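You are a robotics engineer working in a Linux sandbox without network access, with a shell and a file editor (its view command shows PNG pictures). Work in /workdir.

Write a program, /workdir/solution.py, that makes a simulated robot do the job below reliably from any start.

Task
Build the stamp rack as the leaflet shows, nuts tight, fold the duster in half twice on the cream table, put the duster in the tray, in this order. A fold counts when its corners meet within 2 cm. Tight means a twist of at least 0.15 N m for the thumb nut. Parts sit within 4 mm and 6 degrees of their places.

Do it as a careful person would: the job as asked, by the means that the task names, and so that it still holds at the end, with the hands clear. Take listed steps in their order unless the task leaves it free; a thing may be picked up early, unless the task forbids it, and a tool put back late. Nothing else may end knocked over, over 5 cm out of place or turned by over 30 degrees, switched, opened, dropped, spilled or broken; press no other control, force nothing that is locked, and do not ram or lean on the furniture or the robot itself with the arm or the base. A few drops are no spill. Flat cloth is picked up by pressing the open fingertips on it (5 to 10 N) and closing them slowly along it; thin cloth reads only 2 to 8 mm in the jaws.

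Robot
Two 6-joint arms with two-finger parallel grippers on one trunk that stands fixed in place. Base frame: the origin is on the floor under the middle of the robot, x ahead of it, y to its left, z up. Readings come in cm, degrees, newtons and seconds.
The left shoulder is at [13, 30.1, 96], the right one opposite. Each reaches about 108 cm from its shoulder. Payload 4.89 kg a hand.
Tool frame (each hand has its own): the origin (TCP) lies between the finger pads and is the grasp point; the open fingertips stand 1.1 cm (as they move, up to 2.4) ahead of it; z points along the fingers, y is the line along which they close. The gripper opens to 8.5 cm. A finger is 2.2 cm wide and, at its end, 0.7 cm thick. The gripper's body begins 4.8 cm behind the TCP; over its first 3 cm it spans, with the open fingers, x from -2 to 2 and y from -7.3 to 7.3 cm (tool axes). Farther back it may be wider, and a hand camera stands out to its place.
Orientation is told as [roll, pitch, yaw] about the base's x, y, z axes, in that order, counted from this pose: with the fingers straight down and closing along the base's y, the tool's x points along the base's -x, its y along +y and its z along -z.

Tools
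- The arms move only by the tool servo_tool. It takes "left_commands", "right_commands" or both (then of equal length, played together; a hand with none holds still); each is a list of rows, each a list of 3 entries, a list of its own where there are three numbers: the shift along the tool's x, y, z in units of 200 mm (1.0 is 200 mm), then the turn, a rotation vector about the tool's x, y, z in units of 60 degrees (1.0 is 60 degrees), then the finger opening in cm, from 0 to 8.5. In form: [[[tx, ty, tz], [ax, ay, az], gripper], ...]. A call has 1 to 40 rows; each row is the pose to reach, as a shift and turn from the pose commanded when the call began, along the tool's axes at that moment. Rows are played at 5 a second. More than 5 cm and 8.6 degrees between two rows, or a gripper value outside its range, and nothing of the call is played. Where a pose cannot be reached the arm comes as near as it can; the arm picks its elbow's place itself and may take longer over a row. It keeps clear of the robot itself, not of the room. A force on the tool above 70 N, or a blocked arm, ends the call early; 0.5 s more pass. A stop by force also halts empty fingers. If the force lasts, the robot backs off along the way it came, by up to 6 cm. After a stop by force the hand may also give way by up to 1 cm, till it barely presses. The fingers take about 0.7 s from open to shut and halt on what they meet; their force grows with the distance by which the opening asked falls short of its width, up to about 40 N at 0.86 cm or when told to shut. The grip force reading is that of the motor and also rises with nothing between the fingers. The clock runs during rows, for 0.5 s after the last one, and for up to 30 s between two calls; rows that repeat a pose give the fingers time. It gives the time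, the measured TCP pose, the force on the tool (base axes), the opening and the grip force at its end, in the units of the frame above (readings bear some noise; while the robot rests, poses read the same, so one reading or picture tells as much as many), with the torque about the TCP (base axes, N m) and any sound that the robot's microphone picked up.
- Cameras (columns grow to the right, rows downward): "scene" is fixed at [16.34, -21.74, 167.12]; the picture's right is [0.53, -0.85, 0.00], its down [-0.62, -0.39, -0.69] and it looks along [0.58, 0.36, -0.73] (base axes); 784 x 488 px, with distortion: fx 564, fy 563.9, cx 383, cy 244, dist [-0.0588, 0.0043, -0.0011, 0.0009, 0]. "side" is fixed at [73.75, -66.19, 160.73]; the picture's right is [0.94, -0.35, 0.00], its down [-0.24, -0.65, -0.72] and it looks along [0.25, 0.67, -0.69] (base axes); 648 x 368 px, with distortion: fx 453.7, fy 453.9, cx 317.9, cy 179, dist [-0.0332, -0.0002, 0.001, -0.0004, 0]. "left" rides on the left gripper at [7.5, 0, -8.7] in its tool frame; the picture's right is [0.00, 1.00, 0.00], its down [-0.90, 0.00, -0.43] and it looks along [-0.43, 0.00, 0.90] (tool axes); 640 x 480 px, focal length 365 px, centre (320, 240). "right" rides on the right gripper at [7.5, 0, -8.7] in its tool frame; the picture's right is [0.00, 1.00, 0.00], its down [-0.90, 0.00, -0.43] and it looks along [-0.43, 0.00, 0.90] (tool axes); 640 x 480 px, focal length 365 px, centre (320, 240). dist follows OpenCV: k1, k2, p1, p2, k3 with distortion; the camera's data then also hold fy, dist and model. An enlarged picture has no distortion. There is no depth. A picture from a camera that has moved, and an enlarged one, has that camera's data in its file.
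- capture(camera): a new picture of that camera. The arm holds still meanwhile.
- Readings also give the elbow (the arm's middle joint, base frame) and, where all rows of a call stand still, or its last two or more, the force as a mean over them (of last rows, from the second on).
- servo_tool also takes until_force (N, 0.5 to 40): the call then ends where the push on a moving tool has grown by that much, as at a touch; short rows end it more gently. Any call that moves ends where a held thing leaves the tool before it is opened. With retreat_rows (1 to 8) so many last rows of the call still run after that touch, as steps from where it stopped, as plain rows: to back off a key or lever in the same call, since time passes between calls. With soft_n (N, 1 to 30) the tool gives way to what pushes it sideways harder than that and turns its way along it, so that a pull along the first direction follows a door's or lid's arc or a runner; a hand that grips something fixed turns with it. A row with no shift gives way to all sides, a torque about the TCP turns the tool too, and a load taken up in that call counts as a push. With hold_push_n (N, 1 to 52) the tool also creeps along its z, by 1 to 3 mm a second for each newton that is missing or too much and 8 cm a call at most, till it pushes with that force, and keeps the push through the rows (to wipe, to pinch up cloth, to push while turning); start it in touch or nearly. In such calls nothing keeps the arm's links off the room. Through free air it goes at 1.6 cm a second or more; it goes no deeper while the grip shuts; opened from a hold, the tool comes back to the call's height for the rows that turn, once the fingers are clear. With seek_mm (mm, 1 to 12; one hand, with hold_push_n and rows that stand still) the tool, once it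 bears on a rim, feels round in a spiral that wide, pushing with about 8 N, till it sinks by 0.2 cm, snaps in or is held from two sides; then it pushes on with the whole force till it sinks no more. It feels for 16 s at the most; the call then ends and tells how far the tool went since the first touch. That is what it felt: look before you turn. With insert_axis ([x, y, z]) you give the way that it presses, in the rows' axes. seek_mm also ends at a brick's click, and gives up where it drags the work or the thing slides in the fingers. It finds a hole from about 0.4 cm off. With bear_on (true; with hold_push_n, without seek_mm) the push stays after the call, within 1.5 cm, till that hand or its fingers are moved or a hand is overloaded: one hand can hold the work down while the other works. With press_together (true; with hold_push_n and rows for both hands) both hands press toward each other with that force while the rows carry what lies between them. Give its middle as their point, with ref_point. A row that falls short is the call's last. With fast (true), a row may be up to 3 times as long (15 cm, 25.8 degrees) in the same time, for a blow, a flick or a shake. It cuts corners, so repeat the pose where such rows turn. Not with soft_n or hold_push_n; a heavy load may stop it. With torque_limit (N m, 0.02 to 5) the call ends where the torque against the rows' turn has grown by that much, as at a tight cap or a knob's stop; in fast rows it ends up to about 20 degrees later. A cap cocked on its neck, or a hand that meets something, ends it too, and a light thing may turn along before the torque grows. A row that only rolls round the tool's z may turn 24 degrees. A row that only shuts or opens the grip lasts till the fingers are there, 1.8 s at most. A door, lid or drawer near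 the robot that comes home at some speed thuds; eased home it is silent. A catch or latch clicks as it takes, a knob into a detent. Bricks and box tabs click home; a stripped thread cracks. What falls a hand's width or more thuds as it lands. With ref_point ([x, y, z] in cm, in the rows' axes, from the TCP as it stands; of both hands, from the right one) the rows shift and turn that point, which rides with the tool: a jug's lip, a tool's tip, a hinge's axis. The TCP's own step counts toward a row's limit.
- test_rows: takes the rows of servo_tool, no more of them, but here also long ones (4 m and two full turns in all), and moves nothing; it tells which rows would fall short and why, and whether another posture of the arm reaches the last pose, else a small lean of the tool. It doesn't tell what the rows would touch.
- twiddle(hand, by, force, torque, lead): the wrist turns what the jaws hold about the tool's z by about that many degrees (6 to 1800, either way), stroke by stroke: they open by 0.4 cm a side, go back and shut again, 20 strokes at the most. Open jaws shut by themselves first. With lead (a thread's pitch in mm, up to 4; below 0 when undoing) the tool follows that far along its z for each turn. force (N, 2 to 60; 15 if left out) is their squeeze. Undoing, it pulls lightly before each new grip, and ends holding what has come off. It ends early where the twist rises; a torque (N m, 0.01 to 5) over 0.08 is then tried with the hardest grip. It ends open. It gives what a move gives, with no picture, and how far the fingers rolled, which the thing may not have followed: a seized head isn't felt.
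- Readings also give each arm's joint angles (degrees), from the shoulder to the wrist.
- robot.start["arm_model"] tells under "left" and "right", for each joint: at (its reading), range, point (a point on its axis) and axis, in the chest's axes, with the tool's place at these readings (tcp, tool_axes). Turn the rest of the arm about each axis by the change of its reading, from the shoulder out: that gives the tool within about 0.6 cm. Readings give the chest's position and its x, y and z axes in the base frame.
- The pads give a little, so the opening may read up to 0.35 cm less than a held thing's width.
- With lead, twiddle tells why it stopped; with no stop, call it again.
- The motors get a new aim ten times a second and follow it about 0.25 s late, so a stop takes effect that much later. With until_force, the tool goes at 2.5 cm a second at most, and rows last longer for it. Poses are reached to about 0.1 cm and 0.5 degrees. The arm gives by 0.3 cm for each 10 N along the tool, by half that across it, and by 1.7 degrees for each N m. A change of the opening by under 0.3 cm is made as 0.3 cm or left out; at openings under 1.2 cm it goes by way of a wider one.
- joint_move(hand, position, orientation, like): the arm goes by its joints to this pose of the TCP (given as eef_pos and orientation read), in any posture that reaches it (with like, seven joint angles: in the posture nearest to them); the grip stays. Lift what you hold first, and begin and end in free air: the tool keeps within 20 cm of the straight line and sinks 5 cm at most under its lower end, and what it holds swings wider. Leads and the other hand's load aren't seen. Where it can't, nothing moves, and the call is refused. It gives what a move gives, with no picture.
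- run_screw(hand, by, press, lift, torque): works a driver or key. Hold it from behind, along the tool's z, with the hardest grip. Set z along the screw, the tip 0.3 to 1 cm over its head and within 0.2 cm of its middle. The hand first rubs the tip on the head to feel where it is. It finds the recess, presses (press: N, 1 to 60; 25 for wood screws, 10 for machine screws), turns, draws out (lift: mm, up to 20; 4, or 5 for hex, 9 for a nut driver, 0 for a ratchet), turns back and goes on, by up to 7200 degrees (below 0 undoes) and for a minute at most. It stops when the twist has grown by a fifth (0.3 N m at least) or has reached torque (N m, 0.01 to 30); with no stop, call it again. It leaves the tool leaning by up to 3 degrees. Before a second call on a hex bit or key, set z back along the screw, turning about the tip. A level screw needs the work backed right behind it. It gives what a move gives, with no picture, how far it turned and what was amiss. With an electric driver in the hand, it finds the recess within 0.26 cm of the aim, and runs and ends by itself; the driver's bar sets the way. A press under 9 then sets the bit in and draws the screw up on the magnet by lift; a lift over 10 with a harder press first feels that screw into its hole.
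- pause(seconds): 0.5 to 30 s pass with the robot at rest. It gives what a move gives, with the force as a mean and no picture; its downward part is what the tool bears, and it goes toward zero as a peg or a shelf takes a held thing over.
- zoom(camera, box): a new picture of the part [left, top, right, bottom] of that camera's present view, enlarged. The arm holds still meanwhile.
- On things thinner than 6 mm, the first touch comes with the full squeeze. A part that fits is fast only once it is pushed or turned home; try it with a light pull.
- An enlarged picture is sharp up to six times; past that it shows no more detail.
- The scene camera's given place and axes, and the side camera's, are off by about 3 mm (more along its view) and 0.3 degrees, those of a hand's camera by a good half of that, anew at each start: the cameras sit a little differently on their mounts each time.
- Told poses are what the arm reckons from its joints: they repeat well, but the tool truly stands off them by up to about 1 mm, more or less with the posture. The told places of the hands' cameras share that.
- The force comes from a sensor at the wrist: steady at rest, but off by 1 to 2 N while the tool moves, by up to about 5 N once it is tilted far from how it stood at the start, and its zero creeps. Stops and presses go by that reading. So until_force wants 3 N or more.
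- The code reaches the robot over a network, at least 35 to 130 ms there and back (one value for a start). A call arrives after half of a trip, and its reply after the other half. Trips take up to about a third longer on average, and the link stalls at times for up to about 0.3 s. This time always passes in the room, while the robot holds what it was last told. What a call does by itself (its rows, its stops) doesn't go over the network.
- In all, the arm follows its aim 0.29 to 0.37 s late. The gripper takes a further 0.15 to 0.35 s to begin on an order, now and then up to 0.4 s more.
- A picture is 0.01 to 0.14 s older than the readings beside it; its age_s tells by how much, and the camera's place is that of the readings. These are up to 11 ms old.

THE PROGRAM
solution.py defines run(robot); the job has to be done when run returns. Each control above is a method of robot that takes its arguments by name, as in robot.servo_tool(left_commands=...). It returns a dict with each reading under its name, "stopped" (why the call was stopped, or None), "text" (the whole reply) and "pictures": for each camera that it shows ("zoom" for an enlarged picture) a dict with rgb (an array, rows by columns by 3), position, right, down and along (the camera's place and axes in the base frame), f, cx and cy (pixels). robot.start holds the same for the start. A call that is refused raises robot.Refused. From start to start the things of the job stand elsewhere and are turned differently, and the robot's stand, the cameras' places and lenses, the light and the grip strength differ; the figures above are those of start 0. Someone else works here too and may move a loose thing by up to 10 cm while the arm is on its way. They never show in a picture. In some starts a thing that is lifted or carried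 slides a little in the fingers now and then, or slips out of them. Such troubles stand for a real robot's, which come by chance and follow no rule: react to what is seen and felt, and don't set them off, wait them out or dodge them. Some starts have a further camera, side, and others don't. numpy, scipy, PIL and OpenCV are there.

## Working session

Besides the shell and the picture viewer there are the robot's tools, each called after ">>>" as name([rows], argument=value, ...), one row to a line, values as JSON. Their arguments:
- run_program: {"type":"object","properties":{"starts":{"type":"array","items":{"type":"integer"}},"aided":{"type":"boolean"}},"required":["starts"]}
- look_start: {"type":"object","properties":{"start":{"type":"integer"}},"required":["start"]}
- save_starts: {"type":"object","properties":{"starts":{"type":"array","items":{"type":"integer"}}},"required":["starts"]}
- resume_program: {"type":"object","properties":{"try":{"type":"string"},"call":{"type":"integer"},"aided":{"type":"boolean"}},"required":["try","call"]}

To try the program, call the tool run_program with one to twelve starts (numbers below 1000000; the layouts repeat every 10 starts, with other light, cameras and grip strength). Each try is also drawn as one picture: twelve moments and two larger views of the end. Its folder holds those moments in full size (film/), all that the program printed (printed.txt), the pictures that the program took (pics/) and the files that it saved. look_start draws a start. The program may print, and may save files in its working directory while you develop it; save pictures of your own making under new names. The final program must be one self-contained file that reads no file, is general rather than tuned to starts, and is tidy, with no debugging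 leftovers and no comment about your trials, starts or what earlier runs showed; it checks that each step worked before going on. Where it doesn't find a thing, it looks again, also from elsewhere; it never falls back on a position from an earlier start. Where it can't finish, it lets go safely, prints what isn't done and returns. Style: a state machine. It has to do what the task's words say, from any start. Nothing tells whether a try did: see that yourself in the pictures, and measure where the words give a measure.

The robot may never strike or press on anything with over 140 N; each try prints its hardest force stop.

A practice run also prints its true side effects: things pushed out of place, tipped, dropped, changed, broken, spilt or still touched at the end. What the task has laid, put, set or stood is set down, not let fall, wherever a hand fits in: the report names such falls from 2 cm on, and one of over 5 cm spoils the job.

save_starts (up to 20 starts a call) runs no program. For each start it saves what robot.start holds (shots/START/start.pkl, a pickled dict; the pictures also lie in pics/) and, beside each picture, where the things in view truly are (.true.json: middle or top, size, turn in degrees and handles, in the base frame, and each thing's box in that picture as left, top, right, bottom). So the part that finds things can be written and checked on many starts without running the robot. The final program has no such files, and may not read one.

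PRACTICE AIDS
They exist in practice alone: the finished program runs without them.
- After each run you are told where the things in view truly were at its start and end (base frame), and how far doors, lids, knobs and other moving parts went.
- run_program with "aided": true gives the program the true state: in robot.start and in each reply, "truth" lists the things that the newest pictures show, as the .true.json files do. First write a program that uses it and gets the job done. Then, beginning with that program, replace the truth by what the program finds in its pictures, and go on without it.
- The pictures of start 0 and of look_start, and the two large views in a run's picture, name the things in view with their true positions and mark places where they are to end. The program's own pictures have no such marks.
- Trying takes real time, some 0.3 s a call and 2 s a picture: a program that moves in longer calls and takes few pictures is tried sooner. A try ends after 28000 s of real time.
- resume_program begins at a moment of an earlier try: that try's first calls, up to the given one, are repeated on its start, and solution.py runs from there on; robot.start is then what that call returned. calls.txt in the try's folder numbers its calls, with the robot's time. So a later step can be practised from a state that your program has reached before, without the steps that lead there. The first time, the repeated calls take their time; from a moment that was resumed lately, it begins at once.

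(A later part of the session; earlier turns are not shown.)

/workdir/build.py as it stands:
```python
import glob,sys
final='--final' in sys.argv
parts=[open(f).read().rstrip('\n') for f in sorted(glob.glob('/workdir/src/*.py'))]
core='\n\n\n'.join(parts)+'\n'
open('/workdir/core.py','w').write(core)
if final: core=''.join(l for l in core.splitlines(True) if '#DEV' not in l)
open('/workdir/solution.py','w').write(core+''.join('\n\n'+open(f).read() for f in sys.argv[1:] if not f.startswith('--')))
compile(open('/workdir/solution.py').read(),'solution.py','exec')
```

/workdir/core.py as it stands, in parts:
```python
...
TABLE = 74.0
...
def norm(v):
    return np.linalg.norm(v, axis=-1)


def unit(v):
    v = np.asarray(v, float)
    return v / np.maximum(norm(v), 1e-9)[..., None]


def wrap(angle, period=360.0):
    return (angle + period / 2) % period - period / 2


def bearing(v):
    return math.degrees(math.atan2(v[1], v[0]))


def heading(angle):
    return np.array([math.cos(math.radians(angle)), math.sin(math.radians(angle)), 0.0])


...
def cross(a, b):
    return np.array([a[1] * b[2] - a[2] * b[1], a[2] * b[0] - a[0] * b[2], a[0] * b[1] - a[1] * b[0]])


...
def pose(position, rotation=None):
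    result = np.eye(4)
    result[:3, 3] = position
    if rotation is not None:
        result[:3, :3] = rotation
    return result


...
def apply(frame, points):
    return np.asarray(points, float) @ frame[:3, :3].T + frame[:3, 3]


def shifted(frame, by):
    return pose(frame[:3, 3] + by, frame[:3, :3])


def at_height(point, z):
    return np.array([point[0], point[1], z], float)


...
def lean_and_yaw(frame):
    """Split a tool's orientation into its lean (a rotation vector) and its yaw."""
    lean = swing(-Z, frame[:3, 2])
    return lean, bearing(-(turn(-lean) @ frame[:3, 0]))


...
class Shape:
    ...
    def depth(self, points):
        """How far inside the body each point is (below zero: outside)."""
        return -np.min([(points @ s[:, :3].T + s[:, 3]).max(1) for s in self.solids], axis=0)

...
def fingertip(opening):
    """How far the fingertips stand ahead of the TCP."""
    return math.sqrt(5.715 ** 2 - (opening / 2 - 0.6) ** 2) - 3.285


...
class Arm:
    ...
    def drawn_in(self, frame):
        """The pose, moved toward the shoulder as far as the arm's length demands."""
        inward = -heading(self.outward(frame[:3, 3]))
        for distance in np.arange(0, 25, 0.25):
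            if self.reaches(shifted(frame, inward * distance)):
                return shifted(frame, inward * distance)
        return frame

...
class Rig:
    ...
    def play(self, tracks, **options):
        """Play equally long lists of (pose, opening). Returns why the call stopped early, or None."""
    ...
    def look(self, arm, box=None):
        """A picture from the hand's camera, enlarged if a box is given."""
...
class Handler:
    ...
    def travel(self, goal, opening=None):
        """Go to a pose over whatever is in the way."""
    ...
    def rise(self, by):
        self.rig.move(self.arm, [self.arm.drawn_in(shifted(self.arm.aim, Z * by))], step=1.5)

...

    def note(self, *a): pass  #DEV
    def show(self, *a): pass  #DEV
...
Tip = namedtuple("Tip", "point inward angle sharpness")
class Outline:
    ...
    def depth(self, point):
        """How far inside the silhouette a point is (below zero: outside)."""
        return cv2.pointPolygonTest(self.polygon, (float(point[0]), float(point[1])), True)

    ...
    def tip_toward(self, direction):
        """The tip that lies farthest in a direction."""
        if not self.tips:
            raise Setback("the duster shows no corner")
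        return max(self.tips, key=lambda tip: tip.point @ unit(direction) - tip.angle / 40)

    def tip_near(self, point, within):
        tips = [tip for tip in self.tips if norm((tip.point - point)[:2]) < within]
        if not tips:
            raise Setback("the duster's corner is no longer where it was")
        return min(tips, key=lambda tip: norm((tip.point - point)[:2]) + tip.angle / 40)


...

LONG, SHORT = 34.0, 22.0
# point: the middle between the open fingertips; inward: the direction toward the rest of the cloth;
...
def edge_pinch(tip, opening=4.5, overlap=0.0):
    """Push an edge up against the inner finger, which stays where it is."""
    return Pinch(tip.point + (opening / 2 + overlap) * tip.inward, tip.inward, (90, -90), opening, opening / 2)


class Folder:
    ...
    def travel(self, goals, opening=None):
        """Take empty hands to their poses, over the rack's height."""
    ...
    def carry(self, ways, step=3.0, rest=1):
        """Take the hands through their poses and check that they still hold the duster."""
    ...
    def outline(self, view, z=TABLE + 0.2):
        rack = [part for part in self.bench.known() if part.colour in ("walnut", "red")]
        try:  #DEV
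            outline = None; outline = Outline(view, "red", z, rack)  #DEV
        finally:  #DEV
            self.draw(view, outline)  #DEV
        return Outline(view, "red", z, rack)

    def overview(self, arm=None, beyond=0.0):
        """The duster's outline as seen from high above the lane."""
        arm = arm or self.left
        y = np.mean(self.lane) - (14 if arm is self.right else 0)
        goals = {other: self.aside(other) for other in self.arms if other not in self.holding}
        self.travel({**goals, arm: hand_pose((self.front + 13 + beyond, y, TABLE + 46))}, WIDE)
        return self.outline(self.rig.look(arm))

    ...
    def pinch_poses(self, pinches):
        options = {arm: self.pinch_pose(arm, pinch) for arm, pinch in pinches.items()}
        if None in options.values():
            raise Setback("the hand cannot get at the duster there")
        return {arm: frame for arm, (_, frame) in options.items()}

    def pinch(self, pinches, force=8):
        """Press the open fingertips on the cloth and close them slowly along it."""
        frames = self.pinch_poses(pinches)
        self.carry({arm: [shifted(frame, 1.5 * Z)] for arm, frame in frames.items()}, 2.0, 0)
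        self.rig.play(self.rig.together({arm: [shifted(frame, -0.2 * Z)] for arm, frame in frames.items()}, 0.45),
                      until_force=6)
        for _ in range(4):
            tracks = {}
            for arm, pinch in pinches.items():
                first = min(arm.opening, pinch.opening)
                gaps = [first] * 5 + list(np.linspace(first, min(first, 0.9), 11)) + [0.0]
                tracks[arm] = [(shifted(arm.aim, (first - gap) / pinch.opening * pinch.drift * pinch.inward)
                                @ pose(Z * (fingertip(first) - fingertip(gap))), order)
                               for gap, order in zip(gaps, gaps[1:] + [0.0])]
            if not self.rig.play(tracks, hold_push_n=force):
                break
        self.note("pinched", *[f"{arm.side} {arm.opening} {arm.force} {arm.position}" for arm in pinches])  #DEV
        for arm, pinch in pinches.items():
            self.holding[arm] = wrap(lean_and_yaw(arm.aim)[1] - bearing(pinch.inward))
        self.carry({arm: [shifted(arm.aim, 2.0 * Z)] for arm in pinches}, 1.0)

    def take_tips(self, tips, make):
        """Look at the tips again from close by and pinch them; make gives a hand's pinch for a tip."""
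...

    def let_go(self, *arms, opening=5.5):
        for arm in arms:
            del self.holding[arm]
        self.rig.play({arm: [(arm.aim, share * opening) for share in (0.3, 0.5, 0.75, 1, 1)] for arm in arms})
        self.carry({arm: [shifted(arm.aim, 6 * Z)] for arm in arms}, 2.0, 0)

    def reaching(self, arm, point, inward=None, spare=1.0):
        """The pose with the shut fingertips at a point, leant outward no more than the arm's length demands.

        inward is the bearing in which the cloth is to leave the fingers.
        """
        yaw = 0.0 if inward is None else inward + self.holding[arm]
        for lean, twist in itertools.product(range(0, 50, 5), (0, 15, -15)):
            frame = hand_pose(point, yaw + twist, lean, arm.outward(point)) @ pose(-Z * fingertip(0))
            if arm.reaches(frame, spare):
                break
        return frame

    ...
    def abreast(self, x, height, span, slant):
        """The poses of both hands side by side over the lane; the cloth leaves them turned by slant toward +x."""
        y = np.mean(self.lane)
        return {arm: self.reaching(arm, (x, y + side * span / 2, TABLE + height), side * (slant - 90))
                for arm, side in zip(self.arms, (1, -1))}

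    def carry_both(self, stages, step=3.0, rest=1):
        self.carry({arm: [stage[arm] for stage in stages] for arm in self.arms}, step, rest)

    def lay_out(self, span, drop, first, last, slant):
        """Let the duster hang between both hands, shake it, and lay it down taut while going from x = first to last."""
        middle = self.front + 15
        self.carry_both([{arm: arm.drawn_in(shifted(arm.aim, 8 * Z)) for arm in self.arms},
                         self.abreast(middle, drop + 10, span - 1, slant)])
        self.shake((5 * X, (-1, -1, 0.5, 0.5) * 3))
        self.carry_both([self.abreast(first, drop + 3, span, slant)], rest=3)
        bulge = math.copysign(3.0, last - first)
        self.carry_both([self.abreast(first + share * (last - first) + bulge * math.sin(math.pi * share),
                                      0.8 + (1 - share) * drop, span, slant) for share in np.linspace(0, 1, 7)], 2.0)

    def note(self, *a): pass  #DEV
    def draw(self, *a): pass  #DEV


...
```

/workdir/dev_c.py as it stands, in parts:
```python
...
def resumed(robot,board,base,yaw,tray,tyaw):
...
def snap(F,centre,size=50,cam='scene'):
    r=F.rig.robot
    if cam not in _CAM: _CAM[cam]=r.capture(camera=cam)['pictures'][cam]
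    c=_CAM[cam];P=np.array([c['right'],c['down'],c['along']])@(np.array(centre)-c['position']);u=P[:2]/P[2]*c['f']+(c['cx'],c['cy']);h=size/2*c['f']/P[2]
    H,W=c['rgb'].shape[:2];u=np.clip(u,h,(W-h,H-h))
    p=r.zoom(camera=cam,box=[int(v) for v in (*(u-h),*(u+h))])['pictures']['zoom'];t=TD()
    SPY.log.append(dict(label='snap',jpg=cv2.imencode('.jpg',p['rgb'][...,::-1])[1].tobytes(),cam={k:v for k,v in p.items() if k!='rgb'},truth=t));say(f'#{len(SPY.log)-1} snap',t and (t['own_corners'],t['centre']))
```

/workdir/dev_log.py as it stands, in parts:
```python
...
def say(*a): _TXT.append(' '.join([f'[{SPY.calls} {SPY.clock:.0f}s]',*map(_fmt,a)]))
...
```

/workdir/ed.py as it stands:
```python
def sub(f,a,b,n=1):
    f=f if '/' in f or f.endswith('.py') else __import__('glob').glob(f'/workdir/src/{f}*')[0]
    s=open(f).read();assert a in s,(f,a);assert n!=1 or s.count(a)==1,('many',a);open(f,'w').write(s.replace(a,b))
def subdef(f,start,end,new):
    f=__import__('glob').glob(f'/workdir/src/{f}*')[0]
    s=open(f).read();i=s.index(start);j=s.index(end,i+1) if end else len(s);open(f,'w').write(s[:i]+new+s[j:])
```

```bash
cd /workdir && export PYTHONPATH=$PYTHONPATH:/workdir && rm tmp/a.png; cat runs/018_start50/log.txt | cut -c1-200; python3 cs.py -4 018_50:every
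```

```text
[2 95s] #0 area 474 38.8x20.9 ([[78.0, 35.8, 74.1], [60.6, 7.8, 74.6], [80.9, 19.3, 74.5], [59.5, 46.9, 75.1]], 0.57)
[4 99s] #1 area 245 30.2x13.5 ([[78.0, 35.8, 74.1], [60.6, 7.8, 74.6], [80.9, 19.3, 74.5], [59.5, 46.9, 75.1]], 0.57)
[5 100s] carry 
[7 113s] pinched left 0.27 [-1.8  0.4  8.1] [74.71 34.52 76.56]
[8 115s] carry left 0.27 [-1.   0.9 -0.5] 
[10 118s] #2 area 144 18.7x10.8 ([[77.8, 34.4, 77.7], [60.4, 9.1, 75.4], [80.9, 19.3, 74.5], [59.8, 46.9, 75.2]], 0.53)
[11 120s] carry left 0.27 [-1.   0.6 -1.1] 
[13 129s] pinched right 0.34 [-0.1 -2.1  9.2] [63.17 11.59 76.53]
[14 130s] carry left 0.27 [-0.7  0.2 -1. ] right 0.3 [ 0.1  0.4 -0.3] 
[14 130s] span 25.73
[15 134s] carry left 0.27 [-0.9 -1.  -0.9] right 0.27 [-0.1  0.5 -1.3] 
[17 134s] #3 snap ([[77.0, 40.4, 104.9], [77.0, 11.9, 104.3], [76.5, 10.5, 89.3], [71.7, 41.5, 84.4]], [73.3, 25.7, 95.8])
[19 139s] #4 snap ([[77.0, 40.4, 104.9], [76.9, 11.9, 104.3], [75.0, 9.7, 89.4], [71.6, 40.6, 83.9]], [72.4, 25.4, 95.7])
[20 142s] carry left 0.27 [-0.3 -4.6  0.1] right 0.27 [ 0.6  4.3 -1. ] 
[21 147s] carry left 0.27 [-1.3 -7.1  0.7] right 0.27 [-1.1  6.7  2.8] 
[22 147s] #5 snap ([[85.0, 40.9, 76.8], [84.8, 11.5, 76.3], [75.4, 8.9, 74.1], [61.6, 39.9, 74.1]], [75.5, 25.2, 74.9])
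[24 153s] carry 
[26 158s] #6 area 525 31.9x23.7 ([[85.1, 41.7, 75.8], [83.3, 9.7, 74.6], [75.4, 8.9, 74.1], [61.6, 39.9, 74.1]], 0.63)
[26 158s] >> END real 145 pics 8
```

View /workdir/tmp/a.png

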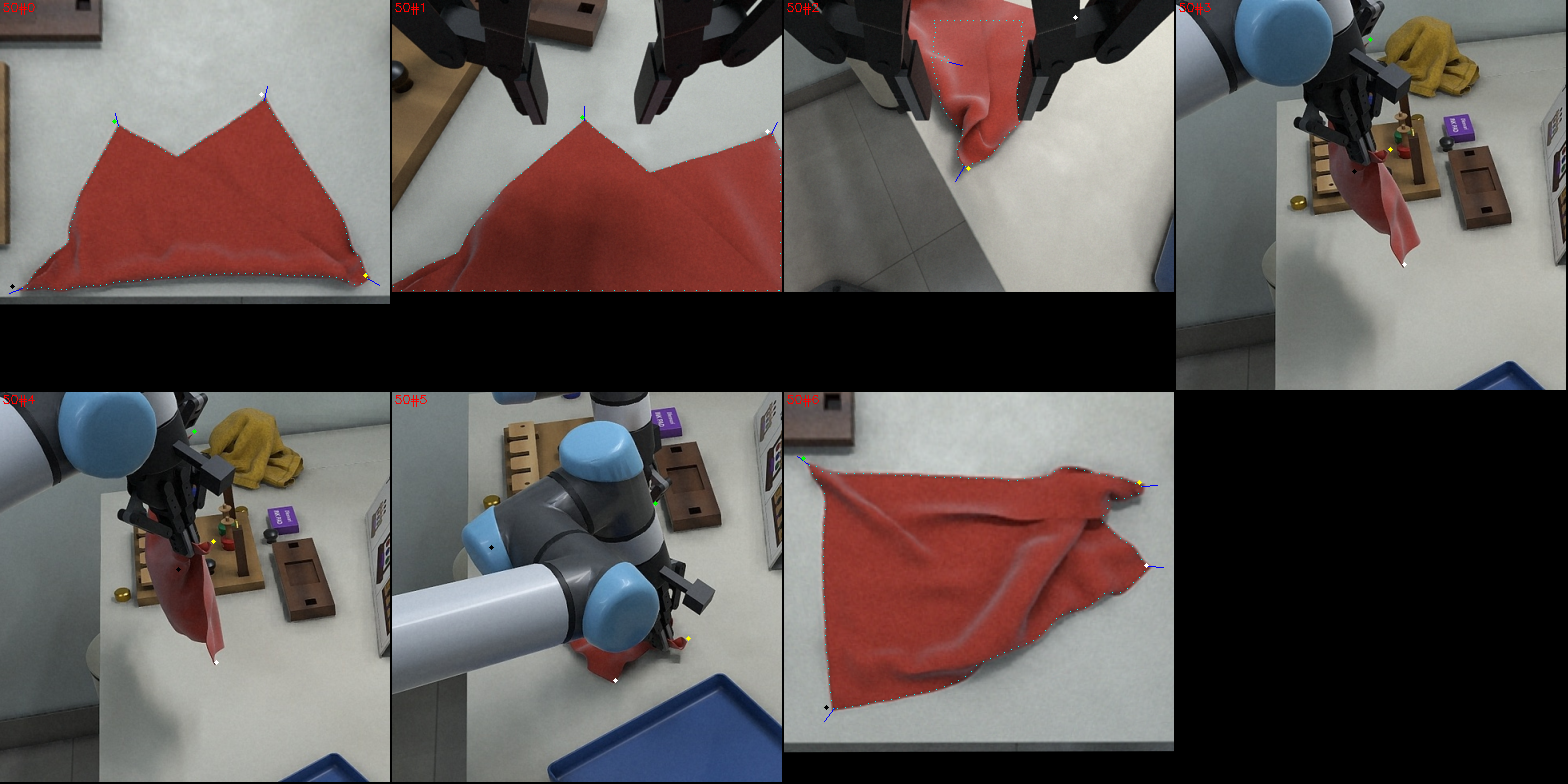

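```bash
cd /workdir && export PYTHONPATH=$PYTHONPATH:/workdir && tail -28 runs/018_start50/calls.txt | cut -c1-150 | head -12; cat > dev_e2.py <<'EOF'
def hand(F):
    for a in F.arms: F.draw(F.rig.look(a,(160,200,480,440)),None)
def unpinch(F,arms,opening,drift,sweep=1.5):
    tr={}
    for a in arms:
        inward=heading(lean_and_yaw(a.aim)[1]-F.holding.pop(a));gaps=[0.,0.]+list(np.linspace(0,opening,10))
        tr[a]=[(shifted(a.aim,-g/opening*drift*inward)@pose(Z*(fingertip(0)-fingertip(g))),max(o,1.3)) for g,o in zip(gaps,gaps[1:]+[opening])]
    F.rig.play(tr)
def main(robot):
    F=resumed(robot,(74.29,59.7),(90.52,47.73),0,(81.85,-10.04),-65.7);L,R=F.arms;f=F.front
    o=F.overview()
    a,d=o.tip_near(np.array([61.6,39.9,74]),3),o.tip_near(np.array([75.4,8.9,74]),3)
    F.take_tips({L:a,R:d},edge_pinch);hand(F)
    say('span',norm(L.position-R.position),F.holding.values())
    sh=F.shake
    def shake(*s): sh(*s);snap(F,(f+15,25,90))
    F.shake=shake
    F.lay_out(27.,19,f+26,f+6,45);hand(F);F.carry_both([F.abreast(f+6,.4,27,45)]);unpinch(F,F.arms,5,2.5);hand(F)
    F.carry({a:[shifted(a.aim,6*Z)] for a in F.arms});o=F.overview()
EOF
python3 build.py dev_log.py dev_c.py dev_e2.py
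```

```text
41 93.4 s servo_tool
42 93.5 s capture
43 95.4 s servo_tool
44 95.5 s capture
45 99.0 s servo_tool
46 99.0 s capture
47 100.4 s servo_tool
48 102.2 s servo_tool
49 113.4 s servo_tool
50 114.8 s servo_tool
51 118.5 s servo_tool
52 118.6 s capture
```

>>> resume_program(try="018_start50", call=68, aided=true)

```text
start 50: the program ran to its end; ended at 198 s after 26 calls; force stops 0; side effects: none; picture: runs/019_start50/film.png
truly, at the start (base frame, cm): stamp rack base middle [90.7, 48.0, 75.1], turned -90.0 degrees; small ink pad middle [90.5, 68.0, 74.8], turned -90.0 degrees; rack post middle [81.5, 69.0, 80.0], turned -90.0 degrees; rack post middle [81.5, 51.0, 80.0], turned -90.0 degrees; slotted bar middle [67.5, 60.0, 76.9], turned -90.0 degrees; round stamp middle [80.5, 60.0, 78.5], turned -90.0 degrees; round stamp middle [73.7, 43.9, 76.9], turned -76.0 degrees; round stamp middle [80.5, 64.6, 78.5], turned -90.0 degrees; thumb nut middle [83.6, 73.4, 74.7], turned -115.0 degrees; thumb nut middle [62.2, 51.2, 74.7], turned -169.0 degrees; stamp knob middle [87.6, 62.7, 75.1], turned -34.0 degrees; stamp knob middle [74.0, 60.0, 76.7], turned 90.0 degrees; stamp knob middle [76.1, 52.8, 76.7], turned -120.0 degrees; duster middle [82.4, 24.0, 75.9], its own corners [[76.5, 17.2, 74.1], [73.1, 26.1, 75.0], [86.7, 27.1, 74.1], [90.4, 15.4, 74.1]], 32% lying open; cream table top [98.5, 29.0, 74.0], turned -90.0 degrees; duster tray top [82.2, -10.0, 74.4], turned -65.0 degrees
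truly, at the end (base frame, cm): stamp rack base middle [90.7, 48.0, 75.1], turned -90.0 degrees; small ink pad middle [90.5, 68.0, 74.8], turned -90.0 degrees; rack post middle [81.5, 69.0, 80.0], turned -90.0 degrees; rack post middle [81.5, 51.0, 80.0], turned -90.0 degrees; slotted bar middle [67.5, 60.0, 76.9], turned -90.0 degrees; round stamp middle [80.5, 60.0, 78.5], turned -90.0 degrees; round stamp middle [76.2, 83.7, 76.9], turned -179.0 degrees; round stamp middle [80.5, 64.6, 78.5], turned -90.0 degrees; thumb nut middle [83.6, 73.4, 74.7], turned -115.0 degrees; thumb nut middle [62.2, 51.2, 74.7], turned -169.0 degrees; stamp knob middle [87.6, 62.7, 75.1], turned -34.0 degrees; stamp knob middle [74.0, 60.0, 76.7], turned 90.0 degrees; stamp knob middle [76.1, 52.8, 76.7], turned -120.0 degrees; duster middle [74.3, 26.7, 74.3], its own corners [[86.3, 44.6, 74.8], [85.6, 9.3, 74.1], [62.4, 10.5, 74.4], [63.0, 42.2, 74.1]], 92% lying open; cream table top [98.5, 29.0, 74.0], turned -90.0 degrees; duster tray top [82.2, -10.0, 74.4], turned -65.0 degrees
[26 198s] >> END real 96 pics 12
```

```bash
cd /workdir && export PYTHONPATH=$PYTHONPATH:/workdir && rm tmp/a.png; cat runs/019_start50/log.txt | cut -c1-200; python3 cs.py -4 019_50:every
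```

```text
[2 160s] #0 area 525 31.8x23.6 ([[85.1, 41.7, 75.8], [83.3, 9.7, 74.6], [75.4, 8.9, 74.1], [61.6, 39.9, 74.1]], 0.63)
[4 164s] #1 area 215 20.6x18.1 ([[85.1, 41.7, 75.8], [83.3, 9.7, 74.6], [75.4, 8.9, 74.1], [61.6, 39.9, 74.1]], 0.63)
[5 164s] #2 area 174 17.7x15.3 ([[85.1, 41.7, 75.8], [83.3, 9.7, 74.6], [75.4, 8.9, 74.1], [61.6, 39.9, 74.1]], 0.63)
[6 165s] carry 
[8 172s] pinched left 0.23 [-2.5  1.8  8.2] [65.49 36.77 76.54] right 0.23 [-0.9 -2.5  8.6] [75.77 13.71 76.52]
[9 173s] carry left 0.23 [-0.4  0.4 -0.6] right 0.23 [ 0.6  0.2 -0.7] 
[10 173s] #3 - ([[85.3, 41.8, 75.7], [83.4, 9.7, 74.7], [75.5, 13.5, 75.3], [65.0, 37.2, 75.0]], 0.58)
[11 173s] #4 - ([[85.3, 41.8, 75.7], [83.4, 9.7, 74.7], [75.5, 13.5, 75.3], [65.0, 37.2, 75.0]], 0.58)
[11 173s] span 25.11 dict_values([89.6119762928156, -90.09503889940446])
[12 176s] carry left 0.23 [-0.4  0.5 -0.9] right 0.23 [-0.6  0.2 -1.5] 
[15 181s] #5 snap ([[80.9, 43.6, 83.5], [69.8, 11.6, 84.1], [74.1, 13.3, 102.5], [74.0, 39.9, 102.1]], [74.9, 26.8, 93.0])
[16 183s] carry left 0.23 [-0.4  0.1  0. ] right 0.23 [-0.7 -0.1  0.5] 
[17 188s] carry left 0.23 [-0.7  0.4  0.6] right 0.23 [-0.7 -0.5 -0.3] 
[18 188s] #6 - ([[86.2, 44.8, 74.6], [85.3, 9.3, 74.1], [64.9, 12.9, 74.4], [64.8, 40.3, 74.1]], 0.88)
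[19 188s] #7 - ([[86.2, 44.8, 74.6], [85.3, 9.3, 74.1], [64.9, 12.9, 74.4], [64.8, 40.3, 74.1]], 0.88)
[20 189s] carry left 0.23 [-0.8  0.9  0.3] right 0.23 [-0.4  0.  -0.2] 
[22 193s] #8 - ([[86.3, 44.6, 74.8], [85.6, 9.3, 74.1], [62.4, 10.5, 74.4], [63.0, 42.2, 74.1]], 0.92)
[23 193s] #9 - ([[86.3, 44.6, 74.8], [85.6, 9.3, 74.1], [62.4, 10.5, 74.4], [63.0, 42.2, 74.1]], 0.92)
[24 194s] carry 
[26 198s] #10 area 781 35.6x23.8 ([[86.3, 44.6, 74.8], [85.6, 9.3, 74.1], [62.4, 10.5, 74.4], [63.0, 42.2, 74.1]], 0.92)
[26 198s] >> END real 96 pics 12
```

View /workdir/tmp/a.png

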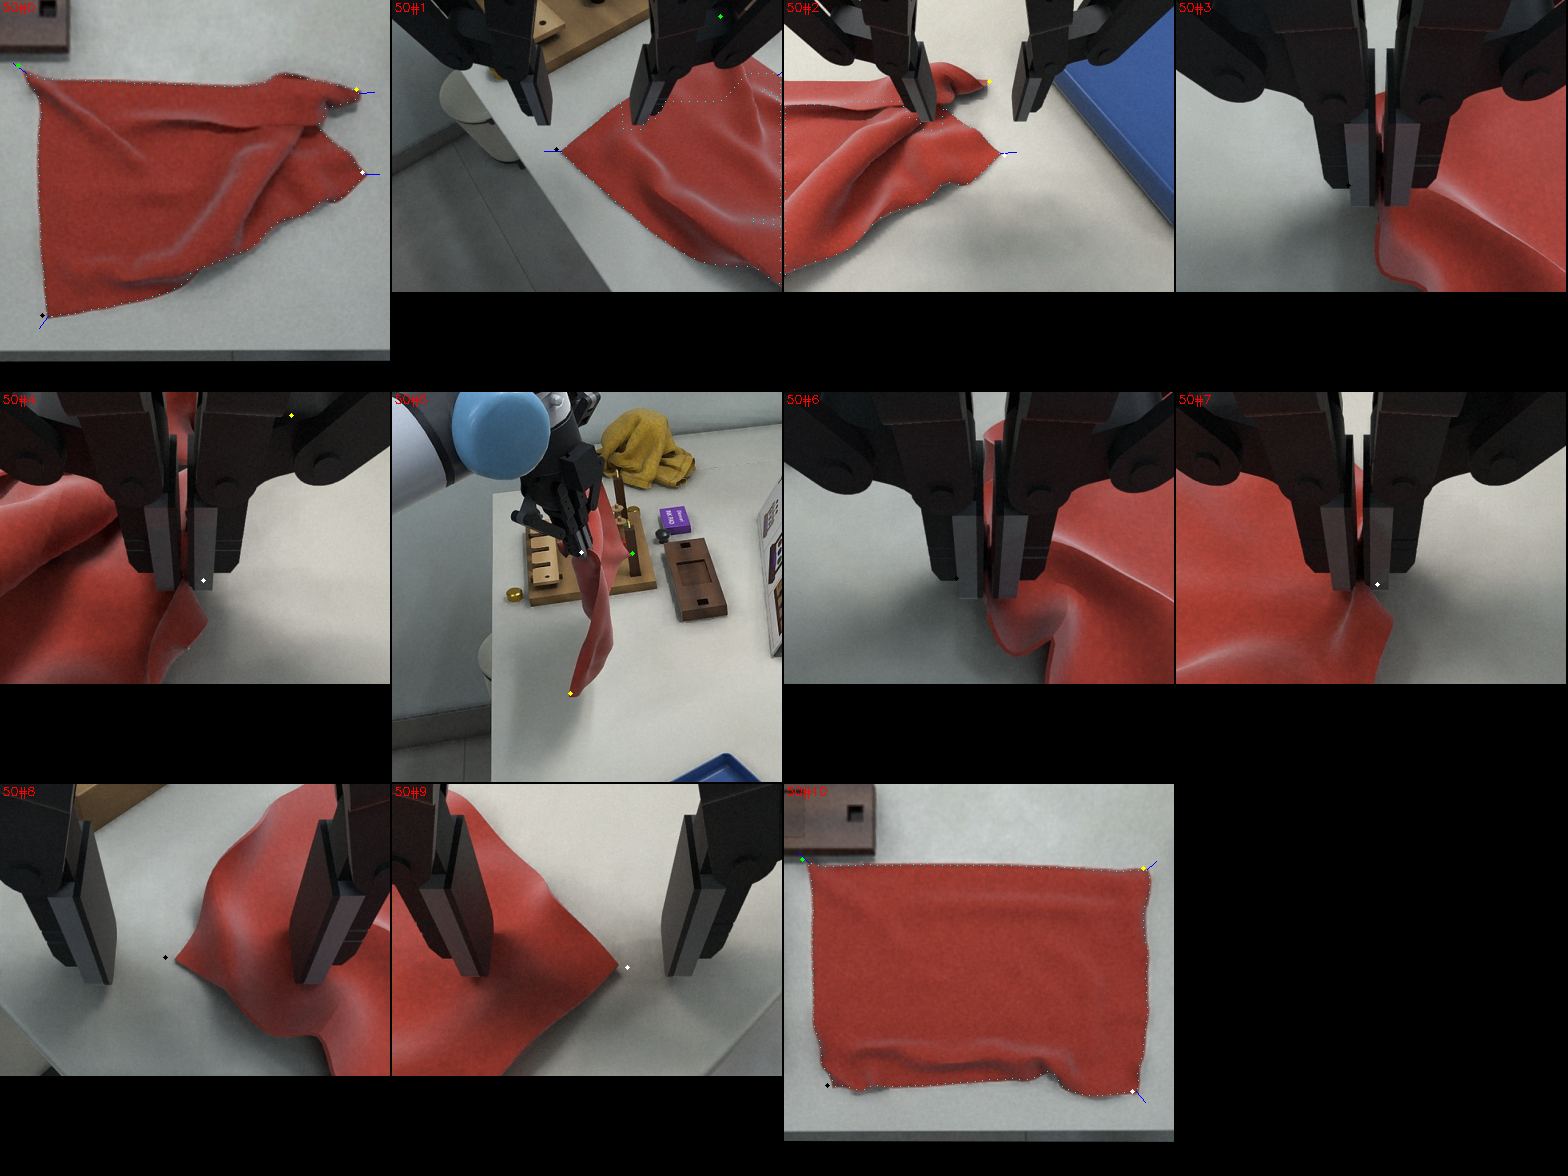

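```bash
cd /workdir && export PYTHONPATH=$PYTHONPATH:/workdir
cat > dev_e2.py <<'EOF'
def hand(F,arms):
    for a in arms: F.draw(F.rig.look(a,(120,180,520,480)),None)
def sweep(F,outs):
    tr={}
    for a,u in outs.items():
        F.holding.pop(a);gaps=[0.,0.,0.,1.,2.,3.,3.]
        tr[a]=[(shifted(a.aim,g/2*u),o) for g,o in zip(gaps,[1.3,2.,3.,3.,3.,3.,3.])]
    F.rig.play(tr);hand(F,outs)
    F.carry({a:[shifted(a.aim,4.5*u),shifted(a.aim,5.5*u+2*Z),shifted(a.aim,5.5*u+7*Z)] for a,u in outs.items()},.7)
def arc(F,arm,q,spin,n=8):
    p=apply(arm.aim,Z*fingertip(0));yaw=lean_and_yaw(arm.aim)[1];d=norm((q-p)[:2]);W=[]
    for s in np.linspace(0,1,n+1)[1:]:
        h=d*(.55*min(s,1-s)+.4*math.sqrt(s*(1-s)));W.append(F.reaching(arm,at_height(p+s*(q-p),q[2]+h),yaw+s*spin-F.holding[arm]))
    return W
def main(robot):
    F=resumed(robot,(74.29,59.7),(100.52,47.73),0,(81.85,-10.04),-65.7);L,R=F.arms;f=F.front
    o=F.overview()
    far={L:Tip(np.array([86.,44.3,74.2]),unit(-X-Y),90,90),R:o.tip_toward(X-Y)}
    F.take_tips({L:o.tip_toward(Y-X),R:o.tip_toward(-Y-X)},lambda t:edge_pinch(t._replace(inward=unit(X+Y*np.sign(26-t.point[1])))));hand(F,F.arms)
    F.carry({a:arc(F,a,at_height(far[a].point+4.5*far[a].inward,TABLE+.7),s) for a,s in ((L,90),(R,-90))},1.5,2)
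    hand(F,F.arms);sweep(F,{a:-far[a].inward for a in F.arms})
    o=F.overview(beyond=5)
    u=o.frame[:3,1];c=o.frame[:3,3];v=o.frame[:3,0]
    e=c+u*o.length/2+1.*v
    while o.depth(e)<0: e=e-.1*u
    P={L:edge_pinch(Tip(e,-u,90,90))};F.travel({L:shifted(F.pinch_poses(P)[L],5*Z)},4.5);F.pinch(P);hand(F,[L])
    e=c-u*o.length/2+1.*v
    while o.depth(e)<0: e=e+.1*u
    W=arc(F,L,at_height(e+4.5*u,TABLE+1.),0)
    F.carry({L:W[:4]},1.5);snap(F,c,35);F.carry({L:W[4:]},1.5,2);hand(F,[L]);sweep(F,{L:-u});o=F.overview(beyond=5)
EOF
python3 build.py dev_log.py dev_c.py dev_e2.py
```

```text
(no output)
```

>>> resume_program(try="019_start50", call=94, aided=true)

```text
start 50: the program ran to its end; ended at 264 s after 36 calls; force stops 0; side effects: none; picture: runs/020_start50/film.png
truly, at the start (base frame, cm): stamp rack base middle [90.7, 48.0, 75.1], turned -90.0 degrees; small ink pad middle [90.5, 68.0, 74.8], turned -90.0 degrees; rack post middle [81.5, 69.0, 80.0], turned -90.0 degrees; rack post middle [81.5, 51.0, 80.0], turned -90.0 degrees; slotted bar middle [67.5, 60.0, 76.9], turned -90.0 degrees; round stamp middle [80.5, 60.0, 78.5], turned -90.0 degrees; round stamp middle [73.7, 43.9, 76.9], turned -76.0 degrees; round stamp middle [80.5, 64.6, 78.5], turned -90.0 degrees; thumb nut middle [83.6, 73.4, 74.7], turned -115.0 degrees; thumb nut middle [62.2, 51.2, 74.7], turned -169.0 degrees; stamp knob middle [87.6, 62.7, 75.1], turned -34.0 degrees; stamp knob middle [74.0, 60.0, 76.7], turned 90.0 degrees; stamp knob middle [76.1, 52.8, 76.7], turned -120.0 degrees; duster middle [82.4, 24.0, 75.9], its own corners [[76.5, 17.2, 74.1], [73.1, 26.1, 75.0], [86.7, 27.1, 74.1], [90.4, 15.4, 74.1]], 32% lying open; cream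 table top [98.5, 29.0, 74.0], turned -90.0 degrees; duster tray top [82.2, -10.0, 74.4], turned -65.0 degrees
truly, at the end (base frame, cm): stamp rack base middle [93.1, 48.8, 75.1], turned -86.0 degrees; small ink pad middle [90.5, 68.0, 74.8], turned -90.0 degrees; rack post middle [81.5, 69.0, 80.0], turned -90.0 degrees; rack post middle [81.5, 51.0, 80.0], turned -90.0 degrees; slotted bar middle [67.5, 60.0, 76.9], turned -90.0 degrees; round stamp middle [80.5, 60.0, 78.5], turned -90.0 degrees; round stamp middle [76.2, 83.7, 76.9], turned -179.0 degrees; round stamp middle [80.5, 64.6, 78.5], turned -90.0 degrees; thumb nut middle [83.6, 73.4, 74.7], turned -115.0 degrees; thumb nut middle [62.2, 51.2, 74.7], turned -169.0 degrees; stamp knob middle [87.6, 62.7, 75.1], turned -34.0 degrees; stamp knob middle [74.0, 60.0, 76.7], turned 90.0 degrees; stamp knob middle [76.1, 52.8, 76.7], turned -120.0 degrees; duster middle [83.0, 12.5, 74.7], its own corners [[88.5, 7.1, 77.5], [87.8, 4.8, 74.1], [89.8, 6.2, 74.1], [87.0, 4.8, 74.6]], 25% lying open; cream table top [98.5, 29.0, 74.0], turned -90.0 degrees; duster tray top [82.2, -12.0, 74.4], turned -68.0 degrees
[36 264s] >> END real 175 pics 16
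```

```bash
cd /workdir && export PYTHONPATH=$PYTHONPATH:/workdir && rm tmp/a.png; cat runs/020_start50/log.txt | grep -v "carry $" | cut -c1-170; python3 cs.py -5 020_50:every
```

```text
[2 200s] #0 area 781 35.6x23.9 ([[86.3, 44.6, 74.8], [85.6, 9.3, 74.1], [62.4, 10.5, 74.4], [63.0, 42.2, 74.1]], 0.92)
[4 204s] #1 area 242 22.4x18.0 ([[86.3, 44.6, 74.8], [85.6, 9.3, 74.1], [62.4, 10.5, 74.4], [63.0, 42.2, 74.1]], 0.92)
[5 204s] #2 area 214 20.1x17.8 ([[86.3, 44.6, 74.8], [85.6, 9.3, 74.1], [62.4, 10.5, 74.4], [63.0, 42.2, 74.1]], 0.92)
[8 212s] pinched left 0.3 [-1.7  2.7  9. ] [66.44 38.69 76.55] right 0.27 [-0.6 -2.2  8.7] [65.98 13.78 76.52]
[9 213s] carry left 0.3 [-0.1  0.  -0.6] right 0.27 [-0.4  0.8 -1.6] 
[10 213s] #3 - ([[86.6, 44.3, 74.8], [85.3, 9.0, 74.1], [65.7, 13.8, 75.4], [66.3, 39.6, 75.0]], 0.88)
[11 213s] #4 - ([[86.6, 44.3, 74.8], [85.3, 9.0, 74.1], [65.7, 13.8, 75.4], [66.3, 39.6, 75.0]], 0.88)
[12 218s] carry left 0.3 [-0.8 -7.8  0.2] right 0.3 [-0.8  9.2  3.8] 
[13 218s] #5 - ([[87.1, 44.7, 74.9], [84.3, 9.3, 74.1], [82.2, 13.4, 74.7], [81.8, 40.4, 74.3]], 0.48)
[14 218s] #6 - ([[87.1, 44.7, 74.9], [84.3, 9.3, 74.1], [82.2, 13.4, 74.7], [81.8, 40.4, 74.3]], 0.48)
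[16 222s] #7 - ([[87.1, 44.6, 74.9], [84.4, 9.4, 74.1], [85.8, 11.3, 76.3], [82.0, 40.8, 74.3]], 0.5)
[17 222s] #8 - ([[87.1, 44.6, 74.9], [84.4, 9.4, 74.1], [85.8, 11.3, 76.3], [82.0, 40.8, 74.3]], 0.5)
[20 232s] #9 area 423 36.3x12.7 ([[86.7, 42.0, 74.7], [87.5, 6.7, 74.1], [89.2, 8.5, 75.8], [84.0, 39.7, 76.2]], 0.51)
[24 244s] pinched left 0.3 [-0.4  3.1  9.2] [81.53 37.4  76.63]
[25 245s] carry left 0.3 [-0.1 -0.1 -0.7] 
[26 245s] #10 - ([[84.3, 41.6, 74.3], [87.4, 7.2, 74.1], [89.1, 8.9, 75.7], [83.6, 37.3, 78.5]], 0.46)
[27 249s] carry left 0.3 [-0.6  0.7  0. ] 
[29 249s] #11 snap ([[84.3, 28.6, 85.5], [87.4, 7.2, 74.1], [89.1, 8.9, 75.7], [85.0, 23.8, 89.9]], [82.3, 20.0, 78.5])
[30 253s] carry left 0.3 [-0.3  0.3  2.6] 
[31 253s] #12 - ([[87.0, 13.6, 77.5], [87.5, 7.3, 74.1], [89.3, 8.8, 75.5], [86.2, 10.4, 77.4]], 0.25)
[33 256s] #13 - ([[88.2, 11.8, 77.9], [87.5, 8.1, 74.1], [89.5, 9.5, 74.1], [86.5, 8.8, 75.4]], 0.25)
[36 264s] #14 area 205 18.6x12.6 ([[88.5, 7.1, 77.5], [87.8, 4.8, 74.1], [89.8, 6.2, 74.1], [87.0, 4.8, 74.6]], 0.25)
[36 264s] >> END real 175 pics 16
```

View /workdir/tmp/a.png

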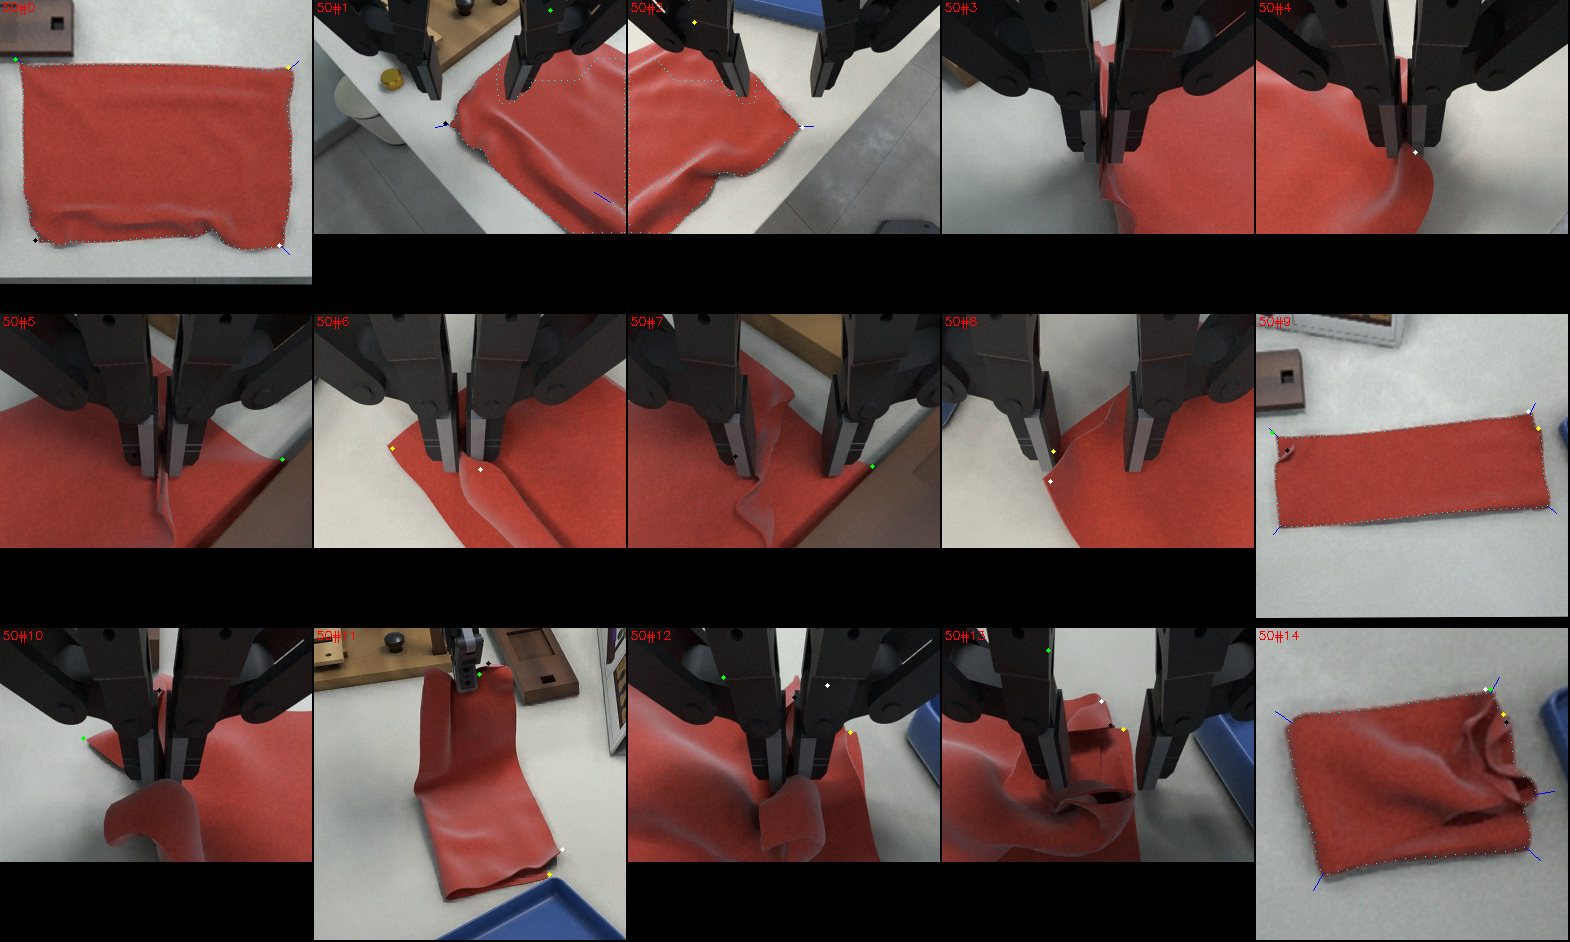

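```bash
cd /workdir && export PYTHONPATH=$PYTHONPATH:/workdir && python3 - <<'EOF'
from ed import *
sub('80','LONG, SHORT = 34.0, 22.0','LONG, SHORT = 35.3, 24.0')
sub('80','''            self.holding[arm] = wrap(lean_and_yaw(arm.aim)[1] - bearing(pinch.inward))
''','''            self.holding[arm] = pinch._replace(turns=[wrap(lean_and_yaw(arm.aim)[1] - bearing(pinch.inward))])
''')
sub('80','inward + self.holding[arm]','inward + self.holding[arm].turns[0]')
subdef('80','    def let_go(','    def reaching(','''    def let_go(self):
        """Undo the pinches: the outer fingers back away, then the hands rise."""
        tracks = {}
        for arm, pinch in self.holding.items():
            outward = -heading(lean_and_yaw(arm.aim)[1] - pinch.turns[0])
            gaps = [0.0] + list(np.linspace(0, pinch.opening + 0.8, 7))
            tracks[arm] = [(shifted(arm.aim, gap / pinch.opening * pinch.drift * outward), max(order, 1.3))
                           for gap, order in zip(gaps, gaps[1:] + gaps[-1:])]
        self.holding = {}
        self.rig.play(tracks)
        self.carry({arm: [arm.drawn_in(shifted(arm.aim, 6 * Z))] for arm in tracks}, 2.0, 0)

''')
subdef('80','    def lay_out(','    def note(','''    def stretch(self, height, span, slant):
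        """Lift the duster between both hands, draw it just taut and shake it. Returns the hands' distance."""
        x, slack = self.front + 15, min(span - 3, norm(self.left.position - self.right.position))
        self.carry_both([{arm: arm.drawn_in(shifted(arm.aim, 8 * Z)) for arm in self.arms},
                         self.abreast(x, height, max(slack, span - 6), slant)], 4.0)
        resting = self.right.force[1] - self.left.force[1]
        for span in np.arange(span, max(slack, span - 6), -0.9)[::-1]:
            self.carry_both([self.abreast(x, height, span, slant)], rest=2)
            pull = (self.right.force[1] - self.left.force[1] - resting) / 2
            if pull > 2.0:
                span -= min(pull / 8, 0.8)
                break
        self.carry_both([self.abreast(x, height, span - 0.6, slant)], rest=0)
        self.shake((5 * X, (-1, -1, 0.5, 0.5) * 3))
        return span

    def lay_down(self, span, drop, first, last, slant, part=1.0):
        """Lay the hanging duster down, or a part of it, keeping it taut while going from x = first toward last."""
        self.carry_both([self.abreast(first, drop + 3, span, slant)], rest=2)
        bulge = math.copysign(3.0, last - first)
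        self.carry_both([self.abreast(first + share * (last - first) + bulge * math.sin(math.pi * share),
                                      1.2 + (1 - share) * drop, span, slant) for share in np.linspace(0, part, 7)], 2.0)

''')
EOF
cat > dev_e2.py <<'EOF'
OPEN,HEIGHT=3.5,1.5
def hand(F,arms):
    for a in arms: F.draw(F.rig.look(a,(120,180,520,480)),None)
def main(robot):
    F=resumed(robot,(74.29,59.7),(90.52,47.73),0,(81.85,-10.04),-65.7);L,R=F.arms;f=F.front
    o=F.overview()
    a,d=o.tip_near(np.array([61.6,39.9,74]),3),o.tip_near(np.array([75.4,8.9,74]),3)
    F.take_tips({L:a,R:d},lambda t:edge_pinch(t,OPEN))
    m=OPEN*.707;drop=SHORT-m
    span=F.stretch(drop+8,LONG-2*m-.2,65)
    F.lay_down(span,drop,f+1,f+4+drop,65,.85)
    F.carry_both([F.abreast(f+4+m+12,9,span,55),F.abreast(f+4+m+6,8,span,45)],1.5,2)
    T={a:F.outline(F.rig.look(a)).tip_near(np.array([f+4,np.mean(F.lane)+s*LONG/2,74]),5) for a,s in ((L,1),(R,-1))}
    u=unit(T[L].point-T[R].point);v=cross(u,Z);c=(T[L].point+T[R].point)/2+m*v;say('free',T[L],T[R],span)
    F.carry_both([{a:F.reaching(a,at_height(c+s*u*span/2+back*v,TABLE+h),bearing(v-s*u)) for a,s in ((L,1),(R,-1))} for back,h in((2,4.5),(0,HEIGHT))],1.2,2)
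    hand(F,F.arms);F.let_go();hand(F,F.arms);o=F.overview()
EOF
python3 build.py dev_log.py dev_c.py dev_e2.py
```

```text
(no output)
```

>>> resume_program(try="018_start50", call=68, aided=true)

```text
start 50: the program ran to its end; ended at 208 s after 30 calls; force stops 0; side effects: none; picture: runs/021_start50/film.png
truly, at the start (base frame, cm): stamp rack base middle [90.7, 48.0, 75.1], turned -90.0 degrees; small ink pad middle [90.5, 68.0, 74.8], turned -90.0 degrees; rack post middle [81.5, 69.0, 80.0], turned -90.0 degrees; rack post middle [81.5, 51.0, 80.0], turned -90.0 degrees; slotted bar middle [67.5, 60.0, 76.9], turned -90.0 degrees; round stamp middle [80.5, 60.0, 78.5], turned -90.0 degrees; round stamp middle [73.7, 43.9, 76.9], turned -76.0 degrees; round stamp middle [80.5, 64.6, 78.5], turned -90.0 degrees; thumb nut middle [83.6, 73.4, 74.7], turned -115.0 degrees; thumb nut middle [62.2, 51.2, 74.7], turned -169.0 degrees; stamp knob middle [87.6, 62.7, 75.1], turned -34.0 degrees; stamp knob middle [74.0, 60.0, 76.7], turned 90.0 degrees; stamp knob middle [76.1, 52.8, 76.7], turned -120.0 degrees; duster middle [82.4, 24.0, 75.9], its own corners [[76.5, 17.2, 74.1], [73.1, 26.1, 75.0], [86.7, 27.1, 74.1], [90.4, 15.4, 74.1]], 32% lying open; cream table top [98.5, 29.0, 74.0], turned -90.0 degrees; duster tray top [82.2, -10.0, 74.4], turned -65.0 degrees
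truly, at the end (base frame, cm): stamp rack base middle [90.7, 48.0, 75.1], turned -90.0 degrees; small ink pad middle [90.5, 68.0, 74.8], turned -90.0 degrees; rack post middle [81.5, 69.0, 80.0], turned -90.0 degrees; rack post middle [81.5, 51.0, 80.0], turned -90.0 degrees; slotted bar middle [67.5, 60.0, 76.9], turned -90.0 degrees; round stamp middle [80.5, 60.0, 78.5], turned -90.0 degrees; round stamp middle [76.2, 83.7, 76.9], turned -179.0 degrees; round stamp middle [80.5, 64.6, 78.5], turned -90.0 degrees; thumb nut middle [83.6, 73.4, 74.7], turned -115.0 degrees; thumb nut middle [62.2, 51.2, 74.7], turned -169.0 degrees; stamp knob middle [87.6, 62.7, 75.1], turned -34.0 degrees; stamp knob middle [74.0, 60.0, 76.7], turned 90.0 degrees; stamp knob middle [76.1, 52.8, 76.7], turned -120.0 degrees; duster middle [70.8, 26.2, 74.3], its own corners [[64.7, 44.1, 74.2], [64.9, 8.8, 74.4], [66.3, 9.1, 75.1], [66.2, 42.8, 74.3]], 53% lying open; cream table top [98.5, 29.0, 74.0], turned -90.0 degrees; duster tray top [82.2, -10.0, 74.4], turned -65.0 degrees
[30 208s] >> END real 139 pics 10
```

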